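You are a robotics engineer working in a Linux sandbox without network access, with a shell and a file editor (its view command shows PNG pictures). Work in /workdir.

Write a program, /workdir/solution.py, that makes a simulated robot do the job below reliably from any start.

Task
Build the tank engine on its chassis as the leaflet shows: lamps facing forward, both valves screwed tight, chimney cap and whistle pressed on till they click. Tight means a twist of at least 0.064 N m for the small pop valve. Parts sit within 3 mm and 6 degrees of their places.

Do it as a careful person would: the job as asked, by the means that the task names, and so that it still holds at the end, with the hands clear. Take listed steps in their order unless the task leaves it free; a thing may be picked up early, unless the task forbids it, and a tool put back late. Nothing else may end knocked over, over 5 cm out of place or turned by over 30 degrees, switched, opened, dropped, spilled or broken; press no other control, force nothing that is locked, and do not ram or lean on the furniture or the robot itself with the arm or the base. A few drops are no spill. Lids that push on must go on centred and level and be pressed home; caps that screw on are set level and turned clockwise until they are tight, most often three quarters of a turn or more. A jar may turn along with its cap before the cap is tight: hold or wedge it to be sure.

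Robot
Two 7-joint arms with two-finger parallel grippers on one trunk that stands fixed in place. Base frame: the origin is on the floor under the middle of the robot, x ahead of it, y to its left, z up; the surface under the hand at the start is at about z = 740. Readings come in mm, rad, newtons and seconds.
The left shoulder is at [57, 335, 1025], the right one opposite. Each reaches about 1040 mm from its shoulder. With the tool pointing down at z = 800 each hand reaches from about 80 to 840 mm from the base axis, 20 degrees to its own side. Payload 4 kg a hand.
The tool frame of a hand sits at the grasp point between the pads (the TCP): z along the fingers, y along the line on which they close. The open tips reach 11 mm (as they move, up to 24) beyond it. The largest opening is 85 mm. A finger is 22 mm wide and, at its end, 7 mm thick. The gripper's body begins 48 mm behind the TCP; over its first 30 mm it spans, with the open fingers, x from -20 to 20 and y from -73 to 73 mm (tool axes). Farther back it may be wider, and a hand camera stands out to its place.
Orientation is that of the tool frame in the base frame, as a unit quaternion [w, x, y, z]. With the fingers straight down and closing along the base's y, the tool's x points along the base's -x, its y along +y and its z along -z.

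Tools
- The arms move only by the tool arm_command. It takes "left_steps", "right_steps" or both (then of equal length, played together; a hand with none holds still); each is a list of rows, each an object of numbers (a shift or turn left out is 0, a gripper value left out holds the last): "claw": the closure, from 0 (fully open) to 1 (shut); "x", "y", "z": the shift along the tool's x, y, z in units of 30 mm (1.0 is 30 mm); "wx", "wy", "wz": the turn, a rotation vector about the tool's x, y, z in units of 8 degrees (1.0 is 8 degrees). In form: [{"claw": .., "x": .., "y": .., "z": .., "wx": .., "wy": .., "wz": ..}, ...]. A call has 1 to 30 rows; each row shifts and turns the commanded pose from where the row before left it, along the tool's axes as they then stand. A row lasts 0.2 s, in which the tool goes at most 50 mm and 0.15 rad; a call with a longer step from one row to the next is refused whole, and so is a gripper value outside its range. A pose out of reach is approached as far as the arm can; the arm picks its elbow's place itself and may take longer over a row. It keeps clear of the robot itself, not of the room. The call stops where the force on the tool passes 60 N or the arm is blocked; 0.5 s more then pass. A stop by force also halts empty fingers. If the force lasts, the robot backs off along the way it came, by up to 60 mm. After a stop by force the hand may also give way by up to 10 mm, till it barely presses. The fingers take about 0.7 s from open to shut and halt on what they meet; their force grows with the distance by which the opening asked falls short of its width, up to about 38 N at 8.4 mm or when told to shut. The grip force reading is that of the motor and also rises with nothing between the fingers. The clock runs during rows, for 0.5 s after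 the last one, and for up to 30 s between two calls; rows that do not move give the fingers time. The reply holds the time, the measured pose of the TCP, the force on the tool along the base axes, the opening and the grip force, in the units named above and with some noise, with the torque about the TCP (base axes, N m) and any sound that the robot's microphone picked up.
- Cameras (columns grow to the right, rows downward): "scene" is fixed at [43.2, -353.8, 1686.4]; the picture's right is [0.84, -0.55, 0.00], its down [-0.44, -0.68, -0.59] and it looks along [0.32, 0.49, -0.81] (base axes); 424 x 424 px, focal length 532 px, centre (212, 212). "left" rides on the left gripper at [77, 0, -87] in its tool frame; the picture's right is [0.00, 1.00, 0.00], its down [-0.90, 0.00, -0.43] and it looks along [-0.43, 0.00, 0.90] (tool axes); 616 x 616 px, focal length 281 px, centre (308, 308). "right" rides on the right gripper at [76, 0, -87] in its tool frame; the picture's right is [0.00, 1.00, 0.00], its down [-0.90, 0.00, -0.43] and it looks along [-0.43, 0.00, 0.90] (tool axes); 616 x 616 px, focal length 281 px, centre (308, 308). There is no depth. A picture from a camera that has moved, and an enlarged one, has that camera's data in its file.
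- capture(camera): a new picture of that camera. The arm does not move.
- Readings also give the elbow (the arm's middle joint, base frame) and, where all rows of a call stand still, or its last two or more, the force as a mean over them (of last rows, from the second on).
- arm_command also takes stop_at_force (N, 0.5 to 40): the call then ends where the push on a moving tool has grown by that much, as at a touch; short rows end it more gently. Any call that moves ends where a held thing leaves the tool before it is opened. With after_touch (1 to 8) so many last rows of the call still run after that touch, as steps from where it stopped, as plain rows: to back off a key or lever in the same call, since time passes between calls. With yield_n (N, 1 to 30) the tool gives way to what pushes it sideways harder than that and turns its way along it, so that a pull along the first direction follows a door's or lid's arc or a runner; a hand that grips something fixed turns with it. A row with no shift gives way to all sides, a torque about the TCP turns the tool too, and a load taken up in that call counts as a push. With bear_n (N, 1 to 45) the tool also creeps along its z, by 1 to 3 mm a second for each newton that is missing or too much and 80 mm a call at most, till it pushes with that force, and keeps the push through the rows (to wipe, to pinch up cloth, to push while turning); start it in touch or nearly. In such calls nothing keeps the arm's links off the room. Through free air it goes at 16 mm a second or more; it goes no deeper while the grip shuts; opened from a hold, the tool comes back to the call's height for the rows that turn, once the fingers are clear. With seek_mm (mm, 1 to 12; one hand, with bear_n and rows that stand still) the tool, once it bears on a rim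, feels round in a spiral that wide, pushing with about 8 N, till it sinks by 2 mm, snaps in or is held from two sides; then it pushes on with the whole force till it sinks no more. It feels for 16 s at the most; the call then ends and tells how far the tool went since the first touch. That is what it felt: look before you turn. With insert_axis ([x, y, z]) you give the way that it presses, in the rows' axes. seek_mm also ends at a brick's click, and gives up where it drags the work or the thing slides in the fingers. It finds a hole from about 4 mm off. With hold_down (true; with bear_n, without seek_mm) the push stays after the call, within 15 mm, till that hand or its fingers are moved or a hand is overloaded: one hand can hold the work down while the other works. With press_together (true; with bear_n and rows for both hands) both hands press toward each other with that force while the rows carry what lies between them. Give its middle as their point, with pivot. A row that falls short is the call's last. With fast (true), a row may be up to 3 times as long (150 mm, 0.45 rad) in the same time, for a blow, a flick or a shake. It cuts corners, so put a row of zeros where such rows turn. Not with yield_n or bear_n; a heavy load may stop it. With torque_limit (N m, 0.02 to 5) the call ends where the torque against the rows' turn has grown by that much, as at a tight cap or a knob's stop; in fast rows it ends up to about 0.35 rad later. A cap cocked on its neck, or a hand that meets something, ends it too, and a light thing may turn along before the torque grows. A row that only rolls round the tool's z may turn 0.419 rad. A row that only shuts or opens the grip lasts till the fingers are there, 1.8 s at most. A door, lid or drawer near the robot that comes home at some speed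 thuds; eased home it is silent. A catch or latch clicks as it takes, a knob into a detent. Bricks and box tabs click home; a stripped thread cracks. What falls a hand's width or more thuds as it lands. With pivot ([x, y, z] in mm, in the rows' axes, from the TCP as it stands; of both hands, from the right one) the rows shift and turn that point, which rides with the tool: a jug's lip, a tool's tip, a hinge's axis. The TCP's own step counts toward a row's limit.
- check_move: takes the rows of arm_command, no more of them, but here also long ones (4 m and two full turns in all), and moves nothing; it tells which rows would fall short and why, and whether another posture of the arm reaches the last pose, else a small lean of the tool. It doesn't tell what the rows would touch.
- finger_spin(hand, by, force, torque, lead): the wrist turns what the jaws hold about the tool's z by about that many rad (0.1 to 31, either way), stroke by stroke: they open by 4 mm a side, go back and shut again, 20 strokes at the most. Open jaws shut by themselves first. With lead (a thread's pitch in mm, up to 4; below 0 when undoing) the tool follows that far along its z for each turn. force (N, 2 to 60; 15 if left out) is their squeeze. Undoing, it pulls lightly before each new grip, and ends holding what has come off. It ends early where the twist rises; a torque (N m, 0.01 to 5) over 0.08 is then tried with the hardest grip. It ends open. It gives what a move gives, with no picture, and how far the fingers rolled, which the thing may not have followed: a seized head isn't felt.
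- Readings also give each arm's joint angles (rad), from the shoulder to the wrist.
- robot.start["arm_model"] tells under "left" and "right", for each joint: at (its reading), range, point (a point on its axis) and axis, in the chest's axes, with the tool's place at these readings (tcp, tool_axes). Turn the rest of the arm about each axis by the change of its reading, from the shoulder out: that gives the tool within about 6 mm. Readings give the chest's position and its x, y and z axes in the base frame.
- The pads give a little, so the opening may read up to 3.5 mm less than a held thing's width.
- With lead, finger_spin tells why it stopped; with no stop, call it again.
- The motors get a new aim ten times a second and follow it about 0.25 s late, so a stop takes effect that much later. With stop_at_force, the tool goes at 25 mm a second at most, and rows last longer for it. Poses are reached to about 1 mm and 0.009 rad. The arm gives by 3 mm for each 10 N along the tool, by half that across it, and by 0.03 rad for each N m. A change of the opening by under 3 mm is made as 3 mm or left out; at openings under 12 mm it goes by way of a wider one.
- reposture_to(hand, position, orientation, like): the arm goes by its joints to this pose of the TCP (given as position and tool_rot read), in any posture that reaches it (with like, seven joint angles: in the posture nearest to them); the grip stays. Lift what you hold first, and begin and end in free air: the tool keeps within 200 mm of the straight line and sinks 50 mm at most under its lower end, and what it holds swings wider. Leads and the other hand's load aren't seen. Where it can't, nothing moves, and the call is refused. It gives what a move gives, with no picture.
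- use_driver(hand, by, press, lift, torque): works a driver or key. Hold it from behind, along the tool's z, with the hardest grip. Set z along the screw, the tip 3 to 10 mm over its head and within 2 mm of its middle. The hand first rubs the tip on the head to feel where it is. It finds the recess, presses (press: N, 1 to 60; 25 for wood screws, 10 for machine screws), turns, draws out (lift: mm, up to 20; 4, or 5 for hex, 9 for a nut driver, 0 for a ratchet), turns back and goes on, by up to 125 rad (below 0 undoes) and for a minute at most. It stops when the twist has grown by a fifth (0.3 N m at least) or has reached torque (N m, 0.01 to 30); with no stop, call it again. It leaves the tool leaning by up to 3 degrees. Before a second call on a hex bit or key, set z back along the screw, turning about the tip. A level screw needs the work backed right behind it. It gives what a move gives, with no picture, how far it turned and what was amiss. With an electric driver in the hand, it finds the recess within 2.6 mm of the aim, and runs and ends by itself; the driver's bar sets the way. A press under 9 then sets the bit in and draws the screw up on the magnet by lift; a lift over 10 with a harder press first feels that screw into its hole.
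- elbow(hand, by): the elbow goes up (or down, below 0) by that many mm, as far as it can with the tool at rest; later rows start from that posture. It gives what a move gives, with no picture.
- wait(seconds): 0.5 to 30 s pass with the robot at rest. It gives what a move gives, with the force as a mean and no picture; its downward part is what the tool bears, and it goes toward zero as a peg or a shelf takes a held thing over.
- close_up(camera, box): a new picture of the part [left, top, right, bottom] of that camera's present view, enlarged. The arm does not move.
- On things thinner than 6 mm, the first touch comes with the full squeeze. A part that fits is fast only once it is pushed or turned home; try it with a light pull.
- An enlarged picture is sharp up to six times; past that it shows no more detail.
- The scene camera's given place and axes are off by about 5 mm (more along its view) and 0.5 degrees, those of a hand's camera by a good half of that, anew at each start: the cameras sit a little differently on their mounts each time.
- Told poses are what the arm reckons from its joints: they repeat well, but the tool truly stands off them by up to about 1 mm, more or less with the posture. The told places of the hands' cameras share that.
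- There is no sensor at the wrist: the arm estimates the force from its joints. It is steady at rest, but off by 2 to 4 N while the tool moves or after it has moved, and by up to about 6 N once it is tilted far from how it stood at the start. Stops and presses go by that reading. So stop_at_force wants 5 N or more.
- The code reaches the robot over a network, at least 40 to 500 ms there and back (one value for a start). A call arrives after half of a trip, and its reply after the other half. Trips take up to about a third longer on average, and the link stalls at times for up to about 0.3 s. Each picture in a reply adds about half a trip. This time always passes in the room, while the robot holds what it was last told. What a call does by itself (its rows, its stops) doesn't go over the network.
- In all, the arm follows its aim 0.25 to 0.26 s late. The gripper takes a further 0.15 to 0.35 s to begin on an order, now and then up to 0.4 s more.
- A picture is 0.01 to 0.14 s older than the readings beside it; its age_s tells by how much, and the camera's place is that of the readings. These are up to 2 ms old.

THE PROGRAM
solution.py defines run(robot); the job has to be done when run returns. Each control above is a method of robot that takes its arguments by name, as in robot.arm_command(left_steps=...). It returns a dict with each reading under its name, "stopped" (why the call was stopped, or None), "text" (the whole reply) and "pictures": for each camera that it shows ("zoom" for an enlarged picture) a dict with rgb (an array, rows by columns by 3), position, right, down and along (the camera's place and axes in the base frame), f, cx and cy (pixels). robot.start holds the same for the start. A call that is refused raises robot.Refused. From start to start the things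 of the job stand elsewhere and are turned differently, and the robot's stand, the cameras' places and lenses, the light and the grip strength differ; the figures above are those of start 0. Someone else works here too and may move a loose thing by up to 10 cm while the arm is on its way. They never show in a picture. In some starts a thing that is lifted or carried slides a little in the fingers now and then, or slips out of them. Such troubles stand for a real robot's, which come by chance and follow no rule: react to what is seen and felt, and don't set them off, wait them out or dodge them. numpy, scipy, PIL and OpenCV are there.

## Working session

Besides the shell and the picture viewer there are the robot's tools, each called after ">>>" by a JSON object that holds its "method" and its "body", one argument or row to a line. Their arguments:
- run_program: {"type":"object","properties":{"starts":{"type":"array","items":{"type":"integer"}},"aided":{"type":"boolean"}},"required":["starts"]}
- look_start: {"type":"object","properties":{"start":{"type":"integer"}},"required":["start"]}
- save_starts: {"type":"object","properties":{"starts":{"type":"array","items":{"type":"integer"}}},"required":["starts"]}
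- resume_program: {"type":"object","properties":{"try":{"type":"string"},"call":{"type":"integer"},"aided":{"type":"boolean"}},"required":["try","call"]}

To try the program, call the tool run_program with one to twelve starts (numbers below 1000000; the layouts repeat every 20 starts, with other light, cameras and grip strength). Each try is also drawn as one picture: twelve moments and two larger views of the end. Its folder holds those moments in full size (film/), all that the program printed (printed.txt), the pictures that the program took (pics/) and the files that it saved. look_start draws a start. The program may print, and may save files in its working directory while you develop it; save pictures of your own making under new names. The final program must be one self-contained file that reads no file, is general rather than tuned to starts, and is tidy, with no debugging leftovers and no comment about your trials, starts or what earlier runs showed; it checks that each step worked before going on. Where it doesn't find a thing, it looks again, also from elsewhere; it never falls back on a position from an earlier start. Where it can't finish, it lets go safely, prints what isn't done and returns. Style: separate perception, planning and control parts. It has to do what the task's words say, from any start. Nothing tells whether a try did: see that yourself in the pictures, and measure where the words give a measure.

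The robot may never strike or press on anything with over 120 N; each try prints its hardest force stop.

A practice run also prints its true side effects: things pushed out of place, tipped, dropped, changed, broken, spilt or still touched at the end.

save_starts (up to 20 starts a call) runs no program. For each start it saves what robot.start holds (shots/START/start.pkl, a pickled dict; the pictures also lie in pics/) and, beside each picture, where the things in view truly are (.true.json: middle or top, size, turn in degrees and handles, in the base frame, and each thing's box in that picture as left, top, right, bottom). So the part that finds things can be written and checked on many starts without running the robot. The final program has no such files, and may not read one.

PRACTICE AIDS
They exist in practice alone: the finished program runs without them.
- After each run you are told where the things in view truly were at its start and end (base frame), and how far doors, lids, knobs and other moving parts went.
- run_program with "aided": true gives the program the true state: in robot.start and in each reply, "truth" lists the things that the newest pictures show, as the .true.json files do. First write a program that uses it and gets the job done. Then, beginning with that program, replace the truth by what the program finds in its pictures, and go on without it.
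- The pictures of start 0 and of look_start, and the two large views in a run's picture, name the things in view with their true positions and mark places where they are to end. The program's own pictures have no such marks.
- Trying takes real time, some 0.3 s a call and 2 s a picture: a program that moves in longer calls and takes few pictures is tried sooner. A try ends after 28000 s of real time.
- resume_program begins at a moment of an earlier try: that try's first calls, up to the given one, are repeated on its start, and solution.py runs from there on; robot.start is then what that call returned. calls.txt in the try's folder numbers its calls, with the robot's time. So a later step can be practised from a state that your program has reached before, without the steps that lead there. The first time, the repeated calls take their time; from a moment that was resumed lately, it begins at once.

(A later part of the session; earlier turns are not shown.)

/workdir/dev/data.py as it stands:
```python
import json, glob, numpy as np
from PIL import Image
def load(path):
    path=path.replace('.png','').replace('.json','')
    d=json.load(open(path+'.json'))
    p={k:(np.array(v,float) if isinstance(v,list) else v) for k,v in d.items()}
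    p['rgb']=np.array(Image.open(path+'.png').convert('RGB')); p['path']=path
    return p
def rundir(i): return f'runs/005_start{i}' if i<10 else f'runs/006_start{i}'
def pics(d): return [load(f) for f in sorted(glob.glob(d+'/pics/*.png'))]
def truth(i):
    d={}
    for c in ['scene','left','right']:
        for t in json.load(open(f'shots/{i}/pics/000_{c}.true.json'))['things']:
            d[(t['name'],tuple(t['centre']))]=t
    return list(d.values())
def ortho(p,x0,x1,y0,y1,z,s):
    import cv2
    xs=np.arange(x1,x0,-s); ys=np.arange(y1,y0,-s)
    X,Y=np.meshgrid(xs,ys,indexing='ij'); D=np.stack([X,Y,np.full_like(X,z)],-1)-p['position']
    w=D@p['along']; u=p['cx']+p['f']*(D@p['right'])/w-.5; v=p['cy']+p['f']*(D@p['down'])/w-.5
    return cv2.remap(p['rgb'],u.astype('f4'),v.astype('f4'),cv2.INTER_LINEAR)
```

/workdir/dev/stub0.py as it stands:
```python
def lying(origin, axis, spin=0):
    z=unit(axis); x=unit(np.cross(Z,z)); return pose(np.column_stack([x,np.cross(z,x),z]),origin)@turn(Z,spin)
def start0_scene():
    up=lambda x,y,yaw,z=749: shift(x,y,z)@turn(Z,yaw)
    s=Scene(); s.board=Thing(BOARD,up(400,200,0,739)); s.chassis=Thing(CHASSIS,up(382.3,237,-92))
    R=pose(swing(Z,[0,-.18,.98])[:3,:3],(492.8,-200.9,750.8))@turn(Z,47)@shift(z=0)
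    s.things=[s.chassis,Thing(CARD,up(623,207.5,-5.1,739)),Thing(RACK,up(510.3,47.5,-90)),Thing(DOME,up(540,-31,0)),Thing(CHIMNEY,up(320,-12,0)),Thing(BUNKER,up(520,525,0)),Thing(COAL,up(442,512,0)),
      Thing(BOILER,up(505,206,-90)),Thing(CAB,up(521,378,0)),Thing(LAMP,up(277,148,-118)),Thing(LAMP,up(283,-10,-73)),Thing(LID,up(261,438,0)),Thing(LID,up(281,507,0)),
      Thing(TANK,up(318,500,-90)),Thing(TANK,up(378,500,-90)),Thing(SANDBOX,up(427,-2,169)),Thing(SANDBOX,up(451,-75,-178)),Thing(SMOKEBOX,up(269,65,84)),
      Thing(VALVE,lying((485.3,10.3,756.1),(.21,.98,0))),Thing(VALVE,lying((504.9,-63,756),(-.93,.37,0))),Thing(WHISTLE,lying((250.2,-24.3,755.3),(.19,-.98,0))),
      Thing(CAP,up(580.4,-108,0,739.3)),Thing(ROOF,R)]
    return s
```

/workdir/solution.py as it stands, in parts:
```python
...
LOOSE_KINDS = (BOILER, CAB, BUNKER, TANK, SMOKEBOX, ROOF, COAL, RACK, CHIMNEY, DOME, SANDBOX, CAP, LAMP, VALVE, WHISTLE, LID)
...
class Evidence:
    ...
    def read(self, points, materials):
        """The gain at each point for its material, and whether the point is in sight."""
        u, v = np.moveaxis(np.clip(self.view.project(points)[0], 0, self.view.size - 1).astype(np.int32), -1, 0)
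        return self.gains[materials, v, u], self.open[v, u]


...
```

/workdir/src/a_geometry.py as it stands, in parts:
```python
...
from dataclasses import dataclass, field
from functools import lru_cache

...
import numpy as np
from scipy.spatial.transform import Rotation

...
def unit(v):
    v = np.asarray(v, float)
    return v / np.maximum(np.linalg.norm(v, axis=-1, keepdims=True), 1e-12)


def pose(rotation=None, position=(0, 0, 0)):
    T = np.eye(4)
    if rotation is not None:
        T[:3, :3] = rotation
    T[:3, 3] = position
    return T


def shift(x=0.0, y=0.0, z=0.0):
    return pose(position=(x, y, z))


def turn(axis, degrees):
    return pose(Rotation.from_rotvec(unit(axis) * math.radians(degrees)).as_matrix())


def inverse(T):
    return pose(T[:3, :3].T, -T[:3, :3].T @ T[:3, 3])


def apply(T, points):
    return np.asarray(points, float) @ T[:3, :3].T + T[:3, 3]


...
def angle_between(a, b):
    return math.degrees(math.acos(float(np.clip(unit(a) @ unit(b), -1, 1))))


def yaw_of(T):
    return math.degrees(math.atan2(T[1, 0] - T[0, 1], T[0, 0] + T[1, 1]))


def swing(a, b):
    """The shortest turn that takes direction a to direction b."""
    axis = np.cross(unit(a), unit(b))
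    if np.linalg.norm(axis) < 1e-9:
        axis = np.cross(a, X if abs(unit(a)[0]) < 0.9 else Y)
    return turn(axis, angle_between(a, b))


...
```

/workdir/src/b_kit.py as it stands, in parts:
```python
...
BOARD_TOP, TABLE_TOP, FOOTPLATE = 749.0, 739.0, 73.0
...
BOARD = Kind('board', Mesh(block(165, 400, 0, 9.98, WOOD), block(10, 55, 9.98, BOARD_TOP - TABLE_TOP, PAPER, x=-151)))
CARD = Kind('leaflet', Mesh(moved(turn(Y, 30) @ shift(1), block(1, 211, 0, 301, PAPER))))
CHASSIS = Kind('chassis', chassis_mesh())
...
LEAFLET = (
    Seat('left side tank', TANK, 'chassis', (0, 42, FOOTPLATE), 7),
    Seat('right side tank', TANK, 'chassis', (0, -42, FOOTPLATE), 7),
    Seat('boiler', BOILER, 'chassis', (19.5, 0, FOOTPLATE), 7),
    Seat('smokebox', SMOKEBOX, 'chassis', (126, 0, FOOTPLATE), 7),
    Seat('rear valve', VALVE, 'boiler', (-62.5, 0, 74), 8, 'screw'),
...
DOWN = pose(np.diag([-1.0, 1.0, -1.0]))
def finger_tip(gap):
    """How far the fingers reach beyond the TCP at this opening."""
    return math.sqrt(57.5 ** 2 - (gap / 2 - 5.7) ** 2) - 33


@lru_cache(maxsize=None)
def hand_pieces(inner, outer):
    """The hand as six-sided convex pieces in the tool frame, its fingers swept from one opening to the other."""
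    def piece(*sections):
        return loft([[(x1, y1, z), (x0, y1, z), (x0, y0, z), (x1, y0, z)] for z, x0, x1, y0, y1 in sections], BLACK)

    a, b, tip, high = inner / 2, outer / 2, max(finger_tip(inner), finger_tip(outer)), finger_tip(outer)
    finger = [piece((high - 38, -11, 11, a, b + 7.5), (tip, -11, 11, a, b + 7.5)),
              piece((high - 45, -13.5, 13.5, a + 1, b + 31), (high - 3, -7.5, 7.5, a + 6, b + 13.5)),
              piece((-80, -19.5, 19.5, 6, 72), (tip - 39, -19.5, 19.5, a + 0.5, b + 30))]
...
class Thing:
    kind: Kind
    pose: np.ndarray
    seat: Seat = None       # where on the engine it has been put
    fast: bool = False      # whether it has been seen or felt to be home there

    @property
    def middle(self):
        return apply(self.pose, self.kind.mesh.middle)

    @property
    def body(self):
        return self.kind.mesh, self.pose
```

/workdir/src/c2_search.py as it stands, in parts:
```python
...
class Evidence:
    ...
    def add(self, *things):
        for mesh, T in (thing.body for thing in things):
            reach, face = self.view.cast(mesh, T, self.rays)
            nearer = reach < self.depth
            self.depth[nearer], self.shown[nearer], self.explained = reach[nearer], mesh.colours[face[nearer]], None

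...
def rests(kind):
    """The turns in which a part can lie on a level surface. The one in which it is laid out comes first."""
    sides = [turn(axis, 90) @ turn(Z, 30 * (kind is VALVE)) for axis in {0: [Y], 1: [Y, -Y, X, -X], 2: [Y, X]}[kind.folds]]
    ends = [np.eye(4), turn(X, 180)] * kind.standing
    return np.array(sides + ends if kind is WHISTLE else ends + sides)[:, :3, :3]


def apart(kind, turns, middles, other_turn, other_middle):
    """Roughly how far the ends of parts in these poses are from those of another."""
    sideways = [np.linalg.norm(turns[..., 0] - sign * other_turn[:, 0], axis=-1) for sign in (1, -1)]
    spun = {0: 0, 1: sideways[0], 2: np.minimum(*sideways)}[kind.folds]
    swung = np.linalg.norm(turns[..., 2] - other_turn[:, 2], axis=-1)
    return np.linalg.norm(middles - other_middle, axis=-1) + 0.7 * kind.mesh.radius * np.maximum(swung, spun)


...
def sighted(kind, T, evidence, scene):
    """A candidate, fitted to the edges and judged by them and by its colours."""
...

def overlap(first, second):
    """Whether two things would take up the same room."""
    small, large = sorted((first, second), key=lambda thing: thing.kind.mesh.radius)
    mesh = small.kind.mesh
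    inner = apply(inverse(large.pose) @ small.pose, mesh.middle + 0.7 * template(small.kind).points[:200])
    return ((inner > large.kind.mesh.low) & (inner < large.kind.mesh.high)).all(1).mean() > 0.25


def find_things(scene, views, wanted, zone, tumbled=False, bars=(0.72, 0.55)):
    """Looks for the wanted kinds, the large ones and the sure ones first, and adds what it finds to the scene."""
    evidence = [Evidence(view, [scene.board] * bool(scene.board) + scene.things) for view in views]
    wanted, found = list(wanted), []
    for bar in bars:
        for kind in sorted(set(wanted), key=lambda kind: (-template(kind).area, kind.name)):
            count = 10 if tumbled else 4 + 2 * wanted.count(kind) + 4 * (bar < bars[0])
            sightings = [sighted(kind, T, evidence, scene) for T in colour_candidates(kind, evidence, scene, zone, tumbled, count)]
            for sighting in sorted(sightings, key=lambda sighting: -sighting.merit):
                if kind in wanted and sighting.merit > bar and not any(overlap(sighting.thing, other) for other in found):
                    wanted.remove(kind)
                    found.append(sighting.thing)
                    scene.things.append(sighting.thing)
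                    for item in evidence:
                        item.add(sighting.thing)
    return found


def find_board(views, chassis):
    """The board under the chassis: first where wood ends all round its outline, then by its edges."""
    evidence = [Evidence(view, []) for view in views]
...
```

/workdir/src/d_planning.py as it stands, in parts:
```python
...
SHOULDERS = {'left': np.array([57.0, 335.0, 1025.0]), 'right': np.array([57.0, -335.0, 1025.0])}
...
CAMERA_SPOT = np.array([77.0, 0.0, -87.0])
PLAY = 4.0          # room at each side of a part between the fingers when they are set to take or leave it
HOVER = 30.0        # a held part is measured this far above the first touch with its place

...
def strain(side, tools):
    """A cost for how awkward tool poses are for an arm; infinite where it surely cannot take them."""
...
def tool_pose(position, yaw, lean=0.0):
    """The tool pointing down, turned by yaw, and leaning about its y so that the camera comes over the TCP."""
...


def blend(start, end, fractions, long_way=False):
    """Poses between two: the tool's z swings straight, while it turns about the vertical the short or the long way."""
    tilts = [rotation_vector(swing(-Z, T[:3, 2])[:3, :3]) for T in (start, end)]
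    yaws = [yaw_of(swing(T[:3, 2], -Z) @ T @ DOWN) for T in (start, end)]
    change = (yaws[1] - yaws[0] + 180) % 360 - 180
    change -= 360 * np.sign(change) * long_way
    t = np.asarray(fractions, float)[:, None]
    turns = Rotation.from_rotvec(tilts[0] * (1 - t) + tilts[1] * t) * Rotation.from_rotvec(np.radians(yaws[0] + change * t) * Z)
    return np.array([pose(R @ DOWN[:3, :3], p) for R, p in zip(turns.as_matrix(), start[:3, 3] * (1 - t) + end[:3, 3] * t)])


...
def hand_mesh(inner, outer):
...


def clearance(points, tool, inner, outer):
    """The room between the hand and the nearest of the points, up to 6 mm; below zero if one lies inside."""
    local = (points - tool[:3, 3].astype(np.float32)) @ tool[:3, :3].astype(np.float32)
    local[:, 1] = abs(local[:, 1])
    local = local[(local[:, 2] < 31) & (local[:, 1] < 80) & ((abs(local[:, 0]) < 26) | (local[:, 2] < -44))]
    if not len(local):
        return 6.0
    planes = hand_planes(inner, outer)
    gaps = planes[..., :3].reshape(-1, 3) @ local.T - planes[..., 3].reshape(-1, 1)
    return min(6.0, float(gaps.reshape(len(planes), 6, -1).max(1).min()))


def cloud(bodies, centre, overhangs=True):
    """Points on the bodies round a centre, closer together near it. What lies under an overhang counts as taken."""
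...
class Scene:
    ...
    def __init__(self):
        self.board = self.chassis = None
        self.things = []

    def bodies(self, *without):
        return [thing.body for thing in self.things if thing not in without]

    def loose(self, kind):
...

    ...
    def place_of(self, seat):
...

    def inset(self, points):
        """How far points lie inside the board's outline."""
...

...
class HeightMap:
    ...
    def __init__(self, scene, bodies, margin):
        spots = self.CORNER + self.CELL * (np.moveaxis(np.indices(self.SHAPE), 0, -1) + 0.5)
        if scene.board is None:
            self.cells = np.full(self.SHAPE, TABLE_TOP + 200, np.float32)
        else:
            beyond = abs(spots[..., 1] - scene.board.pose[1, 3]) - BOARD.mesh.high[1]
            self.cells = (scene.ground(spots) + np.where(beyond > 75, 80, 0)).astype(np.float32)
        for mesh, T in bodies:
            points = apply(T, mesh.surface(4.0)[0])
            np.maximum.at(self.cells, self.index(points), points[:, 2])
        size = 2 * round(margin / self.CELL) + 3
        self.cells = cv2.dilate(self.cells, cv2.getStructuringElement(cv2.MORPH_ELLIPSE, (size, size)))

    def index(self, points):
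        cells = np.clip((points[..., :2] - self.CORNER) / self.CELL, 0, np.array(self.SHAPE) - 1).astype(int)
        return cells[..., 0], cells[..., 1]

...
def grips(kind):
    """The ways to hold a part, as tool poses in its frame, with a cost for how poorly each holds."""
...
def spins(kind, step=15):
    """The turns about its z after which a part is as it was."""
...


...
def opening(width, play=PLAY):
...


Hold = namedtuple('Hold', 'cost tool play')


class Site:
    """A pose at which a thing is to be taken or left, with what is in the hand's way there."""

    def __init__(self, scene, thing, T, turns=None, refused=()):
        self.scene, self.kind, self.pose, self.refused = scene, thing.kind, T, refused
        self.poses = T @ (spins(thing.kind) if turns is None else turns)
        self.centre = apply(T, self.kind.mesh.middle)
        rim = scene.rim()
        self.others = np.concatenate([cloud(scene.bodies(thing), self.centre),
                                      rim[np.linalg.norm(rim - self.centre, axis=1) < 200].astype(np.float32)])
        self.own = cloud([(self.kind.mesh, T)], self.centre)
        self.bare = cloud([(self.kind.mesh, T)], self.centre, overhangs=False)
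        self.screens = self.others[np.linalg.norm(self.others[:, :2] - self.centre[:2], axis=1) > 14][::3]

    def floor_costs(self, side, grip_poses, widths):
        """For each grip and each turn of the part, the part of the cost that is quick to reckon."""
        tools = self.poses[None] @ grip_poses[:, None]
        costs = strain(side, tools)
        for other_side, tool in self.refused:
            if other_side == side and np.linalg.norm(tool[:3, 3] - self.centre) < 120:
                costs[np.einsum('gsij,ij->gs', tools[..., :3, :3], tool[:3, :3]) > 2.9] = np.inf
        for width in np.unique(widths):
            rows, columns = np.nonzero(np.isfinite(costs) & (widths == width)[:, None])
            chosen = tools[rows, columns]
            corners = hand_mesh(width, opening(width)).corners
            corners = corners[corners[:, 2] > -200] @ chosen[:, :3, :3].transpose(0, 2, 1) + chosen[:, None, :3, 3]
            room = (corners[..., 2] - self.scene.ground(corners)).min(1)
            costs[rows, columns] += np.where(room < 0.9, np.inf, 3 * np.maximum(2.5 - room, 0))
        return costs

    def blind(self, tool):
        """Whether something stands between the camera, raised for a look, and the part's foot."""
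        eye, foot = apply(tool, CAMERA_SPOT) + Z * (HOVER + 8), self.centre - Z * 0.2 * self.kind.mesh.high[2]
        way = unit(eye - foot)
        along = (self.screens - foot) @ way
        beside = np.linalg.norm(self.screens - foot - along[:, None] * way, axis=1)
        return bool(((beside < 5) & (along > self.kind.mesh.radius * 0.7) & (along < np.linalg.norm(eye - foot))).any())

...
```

```bash
cd /workdir && python - <<'EOF'
s=open('/workdir/src/c2_search.py').read()
s=s.replace('''def overlap(first''','''def look_alikes(kind, T, tumbled):
    """The same part turned about its middle in the ways that leave its outline much as it is."""
    size, middle, result = kind.mesh.high - kind.mesh.low, kind.mesh.middle, []
    for R in Rotation.create_group('O').as_matrix():
        other = T @ shift(*middle) @ pose(R) @ shift(*-middle)
        same = [apart(kind, U[:3, :3], middle, other[:3, :3], middle) < 1 for U in [T] + result]
        stays = abs(other[2, 2] - T[2, 2]) < 0.3 and (kind.folds == 0 or other[2, :3] @ T[2, :3] > 0.9)
        if not any(same) and (abs(abs(R) @ size - size) < 0.3 * size).all() and (tumbled or stays):
            result.append(other)
    return result


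def overlap(first''')
a=s.index('            for sighting in sorted(sightings'); b=s.index('    return found\n\n\ndef find_board')
s=s[:a]+'''            for sighting in sorted(sightings, key=lambda sighting: -sighting.merit):
                if kind not in wanted or sighting.merit < bar - 0.15 or any(overlap(sighting.thing, other) for other in found):
                    continue
                rivals = [sighted(kind, T, evidence, scene) for T in look_alikes(kind, sighting.thing.pose, tumbled)]
                thing, _, _, merit = max([sighting] + rivals, key=lambda sighting: sighting.merit)
                if merit > bar:
                    wanted.remove(kind)
                    found.append(thing)
                    scene.things.append(thing)
                    for item in evidence:
                        item.add(thing)
'''+s[b:]
open('/workdir/src/c2_search.py','w').write(s)

s=open('/workdir/src/d_planning.py').read()
s=s.replace('''def blend(''','''def viewpoint(spot, heading, slant, distance):
    """The tool pose at which the camera is so far from a spot and looks at it along the tool, slanting toward the heading."""
    return tool_pose(spot, heading, slant) @ shift(*(-CAMERA_SPOT - Z * distance))


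def blend(''')
open('/workdir/src/d_planning.py','w').write(s)
EOF
python - <<'EOF'
exec(open('/workdir/dev/lib.py').read())
print(viewpoint([0,0,0],0,30,300)[:3], apply(viewpoint([0,0,0],0,30,300),CAMERA_SPOT))
for k in LOOSE_KINDS:
    T=pose(rests(k)[0]); t0=time.time(); g=grips(k) if k.pinches else None
    print(k.name,len(look_alikes(k,T,False)),len(look_alikes(k,T,True)),g and (len(g.costs),np.percentile(g.costs,[0,25,50,75,100]).round()),'%.1f'%(time.time()-t0))
EOF
```

```text
[[ -0.87   0.     0.5  -39.82]
 [  0.     1.     0.     0.  ]
 [ -0.5    0.    -0.87 222.96]] [-150.      0.    259.81]
boiler 1 3 (11854, array([ 0., 17., 33., 43., 58.])) 0.7
cab 0 3 (4024, array([ 2., 13., 16., 24., 45.])) 0.2
bunker 0 3 (12153, array([ 1., 19., 27., 35., 58.])) 0.9
side tank 1 3 (16074, array([ 0., 17., 25., 34., 59.])) 1.5
smokebox 3 7 (15204, array([ 0., 13., 17., 26., 44.])) 1.3
roof 1 3 (20940, array([ 1.,  9., 16., 24., 46.])) 1.8
coal 0 1 (10982, array([ 0., 12., 20., 29., 53.])) 1.0
rack 0 1 None 0.0
chimney 0 1 (3096, array([ 0.,  3., 11., 21., 42.])) 0.2
dome cover 0 5 (2334, array([ 0.,  4., 11., 21., 28.])) 0.1
sandbox 0 7 (7352, array([ 0.,  2.,  6., 17., 31.])) 0.7
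chimney cap 0 1 (2172, array([ 0.,  3.,  8., 17., 45.])) 0.1
lamp 3 11 (11536, array([ 0.,  4., 11., 21., 35.])) 1.0
valve 1 1 (2292, array([ 0.,  3., 11., 20., 30.])) 0.1
whistle 1 1 (2853, array([ 0.,  4., 12., 21., 31.])) 0.1
filler lid 0 1 (2289, array([ 0.,  3., 10., 20., 43.])) 0.1
```

```bash
cd /workdir && python - <<'EOF'
s=open('/workdir/src/d_planning.py').read()
a=s.index("Hold = namedtuple")
s=s[:a]+'''Hold = namedtuple('Hold', 'cost tool play')


class Site:
    """A pose at which a thing is to be taken or left, with what is in the hand's way there."""

    def __init__(self, scene, thing, T, ignored=()):
        self.scene, self.thing, self.kind, self.ignored = scene, thing, thing.kind, ignored
        self.pose, self.poses = T, T @ spins(thing.kind)
        self.centre = apply(T, self.kind.mesh.middle)
        self.floors = {}

    @cached_property
    def others(self):
        rim = self.scene.rim()
        return np.concatenate([cloud(self.scene.bodies(self.thing, *self.ignored), self.centre),
                               rim[np.linalg.norm(rim - self.centre, axis=1) < 200].astype(np.float32)])

    @cached_property
    def own(self):
        return [cloud([(self.kind.mesh, self.pose)], self.centre, overhangs) for overhangs in (False, True)]

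    def floor_costs(self, side):
        """For each grip and each turn of the part, the share of the cost that is quick to reckon."""
        if side not in self.floors:
            options = grips(self.kind)
            upward = np.einsum('sj,gjk->gsk', self.poses[:, 2], options.poses)
            lowest = np.zeros(upward.shape[:2])
            for width in np.unique(options.widths):
                rows = options.widths == width
                lowest[rows] = (upward[rows] @ hand_corners(width).T).min(-1)
            ground = TABLE_TOP if self.scene.inset(self.centre) < 50 else BOARD_TOP
            rows, columns = np.nonzero((upward[..., 2] < 0.035) & (lowest > ground + 0.9))
            tools = self.poses[columns] @ options.poses[rows]
            costs = strain(side, tools)
            for other_side, tool in self.scene.refused:
                if other_side == side and np.linalg.norm(tool[:3, 3] - self.centre) < self.kind.mesh.radius + 30:
                    costs[np.einsum('nij,ij->n', tools[:, :3, :3], tool[:3, :3]) > 2.8] = np.inf
            self.floors[side] = np.full(lowest.shape, np.inf)
            self.floors[side][rows, columns] = costs
        return self.floors[side]

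    def blind(self, tool):
        """Whether something stands between the camera, raised for a look, and the part's foot."""
        eye, foot = apply(tool, CAMERA_SPOT) + Z * (HOVER + 8), self.centre - Z * 0.2 * self.kind.mesh.high[2]
        way, offsets = unit(eye - foot), self.others[::3] - foot
        along = offsets @ way
        beside = np.linalg.norm(offsets - along[:, None] * way, axis=1)
        return bool(((beside < 5) & (along > self.kind.mesh.radius * 0.7) & (along < np.linalg.norm(eye - foot))
                     & (np.linalg.norm(offsets[:, :2], axis=1) > 14)).any())

    def headroom(self, tool, width):
        """The room between the hand and the board or the table."""
        corners = hand_corners(width) @ tool[:3].T
        return (corners[:, 2] - self.scene.ground(corners)).min()

    def best_hold(self, grip, width, floor, limit=np.inf):
        """The cheapest turn of the part for this grip, or None."""
        best = None
        for index in np.argsort(floor):
            if floor[index] >= limit:
                break
            tool = self.poses[index] @ grip
            headroom = self.headroom(tool, width)
            for play, extra in [(PLAY, 0), (2.5, 4)] if headroom > 0.9 else ():
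                room = clearance(self.others, tool, width, opening(width, play))
                cost = floor[index] + extra + 3.5 * max(4.5 - room, 0) ** 1.5 + 3 * max(2.5 - headroom, 0)
                if room > 0.7 and cost < limit and clearance(self.own[1], tool, *[opening(width, play)] * 2) > 0.7:
                    cost += 12 * self.blind(tool)
                    if cost < limit:
                        best, limit = Hold(cost, tool, play), cost
                if room > 3 or room < -2:
                    break
        return best

    def fits(self, grip, width):
        """Whether the shut fingers meet the part with their pads alone."""
        return clearance(self.own[0], self.pose @ grip, width + 1.5, width + 1.5) > -0.1


Move = namedtuple('Move', 'cost thing side width take leave target')


def lower_bounds(source, target, side):
    return grips(source.kind).costs + source.floor_costs(side).min(1) + target.floor_costs(side).min(1)


def best_move(source, target, limit=150.0, budget=1200):
    """The cheapest way for one of the arms to take a part at one site and leave it at another, or None."""
    options, best = grips(source.kind), None
    queue = [(bound, side, i) for side in SHOULDERS for i, bound in enumerate(lower_bounds(source, target, side)) if bound < limit]
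    queue.sort()
    thinned = queue[:budget // 2] + queue[budget // 2::max(1, 2 * len(queue) // budget)]
    for bound, side, i in thinned:
        if bound >= limit - 1:
            break
        grip, width = options.poses[i], options.widths[i]
        here, there = source.floor_costs(side)[i], target.floor_costs(side)[i]
        take = source.best_hold(grip, width, here, limit - options.costs[i] - there.min())
        leave = take and source.fits(grip, width) and target.best_hold(grip, width, there, limit - options.costs[i] - take.cost)
        if leave:
            limit = options.costs[i] + take.cost + leave.cost
            best = Move(limit, source.thing, side, width, take, leave, target)
    return best


def free_spots(scene, thing, count=3):
    """Roomy spots on the board, well apart, that are not far from the thing or from the engine."""
    heights = scene.heights(thing)
    spots = heights.spots()
    room = cv2.distanceTransform((heights.cells < BOARD_TOP + 1).astype(np.uint8), cv2.DIST_L2, 5) * heights.CELL
    radius = np.linalg.norm(thing.kind.mesh.high[:2] - thing.kind.mesh.middle[:2])
    worth = np.minimum(room - radius, 60) - 0.03 * (np.linalg.norm(spots - thing.middle[:2], axis=-1)
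                                                    + np.linalg.norm(spots - scene.chassis.middle[:2], axis=-1))
    worth[(room < radius + 8) | (scene.inset(spots) < radius + 25)] = -np.inf
    result = []
    while len(result) < count and np.isfinite(worth.max()):
        result.append(spots[np.unravel_index(worth.argmax(), worth.shape)])
        worth[np.linalg.norm(spots - result[-1], axis=-1) < 90] = -np.inf
    return result


def stopovers(scene, thing):
    """Sites at which a thing could be set down on its way: upright, or lying as it does or on another side."""
    kind = thing.kind
    upright = kind.standing and thing.pose[2, 2] > 0.8
    for spot in free_spots(scene, thing):
        for R in [np.eye(3)] if upright else rests(kind):
            if R[2, 2] > -0.5:
                T = pose(R, -R @ kind.mesh.middle)
                T[2, 3] -= T[2, 3] if R[2, 2] > 0.5 else apply(T, kind.mesh.corners)[:, 2].min()
                span = 360 if R[2, 2] < 0.5 else 360 // kind.folds if kind.folds else 1
                for yaw in range(0, span, 45):
                    yield Site(scene, thing, shift(*spot, BOARD_TOP) @ turn(Z, yaw) @ T)


def next_move(scene, seat):
    """What to do next toward filling a seat: a move there, or to a stopover, or of a neighbour that is in the way."""
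    best, limit = None, 150.0
    pairs = [(Site(scene, thing, thing.pose), Site(scene, thing, scene.place_of(seat))) for thing in scene.loose(seat.kind)]
    for source, target in pairs:
        move = best_move(source, target, limit)
        if move:
            best, limit = move, move.cost
    for source, target in pairs if limit > STOPOVER_COST + 20 else ():
        bounds = [(sum(min(lower_bounds(a, b, side).min() for side in SHOULDERS) for a, b in [(source, site), (site, target)]), site)
                  for site in stopovers(scene, source.thing)]
        for bound, site in sorted(bounds, key=lambda pair: pair[0])[:8]:
            toll = STOPOVER_COST * (1 + source.thing.stopovers)
            second = bound + toll < limit and best_move(site, target, limit - toll, 400)
            first = second and best_move(source, site, limit - toll - second.cost, 800)
            if first:
                best, limit = first, first.cost + second.cost + toll
    return best
'''
s=s.replace("HOVER = 30.0 ","STOPOVER_COST = 25.0\nHOVER = 30.0 ")
s=s.replace('''def clearance(''','''@lru_cache(maxsize=None)
def hand_corners(width):
    """The corners of the hand as it opens from a part of this width, each with a one appended."""
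    corners = hand_mesh(width, opening(width)).corners
    corners = corners[ConvexHull(corners).vertices]
    return np.column_stack([corners, np.ones(len(corners))])


def clearance(''')
s=s.replace('''        self.things = []
''','''        self.things = []
        self.refused = []       # (side, tool pose) that turned out to be out of reach
''')
s=s.replace('''        spots = self.CORNER + self.CELL * (np.moveaxis(np.indices(self.SHAPE), 0, -1) + 0.5)
        if scene.board is None:
            self.cells = np.full(self.SHAPE, TABLE_TOP + 200, np.float32)
''','''        spots = self.spots()
        if scene.board is None:
            self.cells = np.full(self.SHAPE, TABLE_TOP + 200, np.float32)
''').replace('''    def index(self, points):''','''    def spots(self):
        return self.CORNER + self.CELL * (np.moveaxis(np.indices(self.SHAPE), 0, -1) + 0.5)

    def index(self, points):''')
open('/workdir/src/d_planning.py','w').write(s)
s=open('/workdir/src/a_geometry.py').read()
s=s.replace("import lru_cache","import cached_property, lru_cache").replace("from scipy.spatial.transform","from scipy.spatial import ConvexHull\nfrom scipy.spatial.transform")
open('/workdir/src/a_geometry.py','w').write(s)
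s=open('/workdir/src/b_kit.py').read()
s=s.replace("home there\n","home there\n    stopovers: int = 0      # how often it has been set down on its way\n")
open('/workdir/src/b_kit.py','w').write(s)
EOF
cat > dev/plan0.py <<'EOF'
exec(open('dev/lib.py').read()); exec(open('dev/stub0.py').read())
KINDS={k.name:k for k in LOOSE_KINDS+(CHASSIS,BOARD,CARD)}
def simulate(s,verbose=True):
  worst=[]
  for seat in LEAFLET:
    for n in range(4):
        t0=time.time(); mv=next_move(s,seat)
        if not mv:
            print('  ',seat.name,'NONE %.1fs'%(time.time()-t0),[t.middle.round() for t in s.loose(seat.kind)]); 
            th=s.loose(seat.kind)[0] if s.loose(seat.kind) else Thing(seat.kind,np.eye(4)); s.things+=[th]*(th not in s.things); th.pose=s.place_of(seat); th.seat=seat; break
        th=mv.thing; g=inverse(th.pose)@mv.take.tool; final=np.allclose(mv.target.pose,s.place_of(seat))
        d=lambda T:'yaw %4.0f lean %3.0f'%(yaw_of(swing(T[:3,2],-Z)@T@DOWN),angle_between(T[:3,2],-Z))
        if verbose or not final or mv.cost>55: print('  %-18s %5s cost %5.1f w %.1f take[%4.1f p%.1f %s] leave[%4.1f p%.1f %s] tip %s  %.1fs'%(seat.name if final else '>'+th.kind.name,mv.side,mv.cost,mv.width,mv.take.cost,mv.take.play,d(mv.take.tool),mv.leave.cost,mv.leave.play,d(mv.leave.tool),apply(g,[0,0,finger_tip(mv.width)]).round(1),time.time()-t0),'' if final else mv.target.centre.round(),flush=True)
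        th.pose=mv.target.pose; th.stopovers+=1
        if final: th.seat=seat; break
if __name__=='__main__' and len(sys.argv)==1: simulate(start0_scene())
EOF
python dev/plan0.py
```

```text
  left side tank      left cost   8.3 w 26.0 take[ 2.9 p4.0 yaw  -90 lean  15] leave[ 4.2 p4.0 yaw  -92 lean  15] tip [ 6.2  0.  28.2]  3.9s 
  right side tank     left cost  10.6 w 26.0 take[ 3.0 p4.0 yaw  -90 lean  15] leave[ 6.1 p4.0 yaw  -92 lean  15] tip [ 4.9  0.  33. ]  0.1s 
  boiler             right cost  25.6 w 54.0 take[ 0.5 p4.0 yaw  -90 lean   0] leave[ 0.1 p4.0 yaw  -92 lean   0] tip [64.3  0.  38. ]  2.5s 
  smokebox            left cost  22.1 w 58.0 take[ 2.6 p4.0 yaw   84 lean  15] leave[16.9 p4.0 yaw  -92 lean  15] tip [-0.8  0.  36.6]  2.4s 
  rear valve          left cost  67.2 w 16.2 take[23.7 p2.5 yaw  158 lean   0] leave[28.8 p4.0 yaw  -77 lean  90] tip [-0.  -4.5 22.4]  8.7s 
  >valve              left cost  57.6 w 33.0 take[26.3 p4.0 yaw  168 lean   0] leave[ 1.0 p4.0 yaw  180 lean   0] tip [ 9.  -3.5 16.5]  8.7s [518. 166. 756.]
  front valve         left cost  51.5 w 16.2 take[11.4 p4.0 yaw   90 lean  45] leave[18.1 p4.0 yaw   73 lean  45] tip [-2.6  1.5 12.7]  2.0s 
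  left filler lid     left cost  31.3 w 18.0 take[ 2.3 p4.0 yaw -135 lean  15] leave[ 9.2 p4.0 yaw  178 lean  15] tip [0.3 0.3 6.8]  2.1s 
  right filler lid   right cost  45.3 w 18.0 take[ 8.3 p4.0 yaw   30 lean  45] leave[21.9 p4.0 yaw   -2 lean  45] tip [ 5.9  3.4 10.4]  2.1s 
  dome cover          left cost   0.3 w 29.0 take[ 0.0 p4.0 yaw  120 lean   0] leave[ 0.1 p4.0 yaw  133 lean   0] tip [0. 0. 5.]  0.4s 
  chimney             left cost   1.4 w 20.0 take[ 0.7 p4.0 yaw   45 lean   0] leave[ 0.3 p4.0 yaw  118 lean   0] tip [ 0.  0. 12.]  0.6s 
  chimney cap        right cost   5.2 w 25.0 take[ 1.0 p4.0 yaw  180 lean   0] leave[ 0.1 p4.0 yaw  -92 lean   0] tip [0. 0. 5.]  0.4s 
  bunker              left cost   2.3 w 44.0 take[ 1.4 p4.0 yaw  -90 lean   0] leave[ 0.1 p4.0 yaw  178 lean   0] tip [ 0.  0. 35.]  1.8s 
  coal                left cost   6.3 w 20.0 take[ 4.0 p4.0 yaw  -90 lean   0] leave[ 1.3 p4.0 yaw  178 lean   0] tip [ 0.  0. 11.]  1.3s 
  cab                 left cost   8.9 w 56.0 take[ 1.6 p4.0 yaw   90 lean   0] leave[ 0.3 p4.0 yaw  178 lean   0] tip [  0.  -20.7  78. ]  1.0s 
  roof                left cost  18.9 w 24.0 take[ 6.0 p4.0 yaw  -45 lean  24] leave[ 4.7 p4.0 yaw  178 lean  30] tip [-10.    3.1  24.3]  2.6s 
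  whistle            right cost  62.1 w 12.6 take[ 4.9 p4.0 yaw  -79 lean   0] leave[33.6 p4.0 yaw   28 lean  90] tip [-0.  -3.  23.9]  3.9s 
  left lamp           left cost   9.5 w 14.0 take[ 2.8 p4.0 yaw  107 lean  15] leave[ 5.5 p4.0 yaw   88 lean  15] tip [ 3.5 -0.  11.6]  2.5s 
  right lamp          left cost  10.4 w 14.0 take[ 4.8 p4.0 yaw   62 lean  30] leave[ 5.0 p4.0 yaw   88 lean  30] tip [ 0.9 -0.  11. ]  0.6s 
  left sandbox        left cost  10.1 w 24.0 take[ 2.5 p4.0 yaw   92 lean  15] leave[ 5.0 p4.0 yaw  178 lean  15] tip [-0.   7.7  6.4]  5.5s 
  right sandbox       left cost  15.5 w 24.0 take[ 2.5 p4.0 yaw   79 lean  15] leave[10.4 p4.0 yaw   -2 lean  15] tip [0.  7.7 6.4]  2.6s 
```

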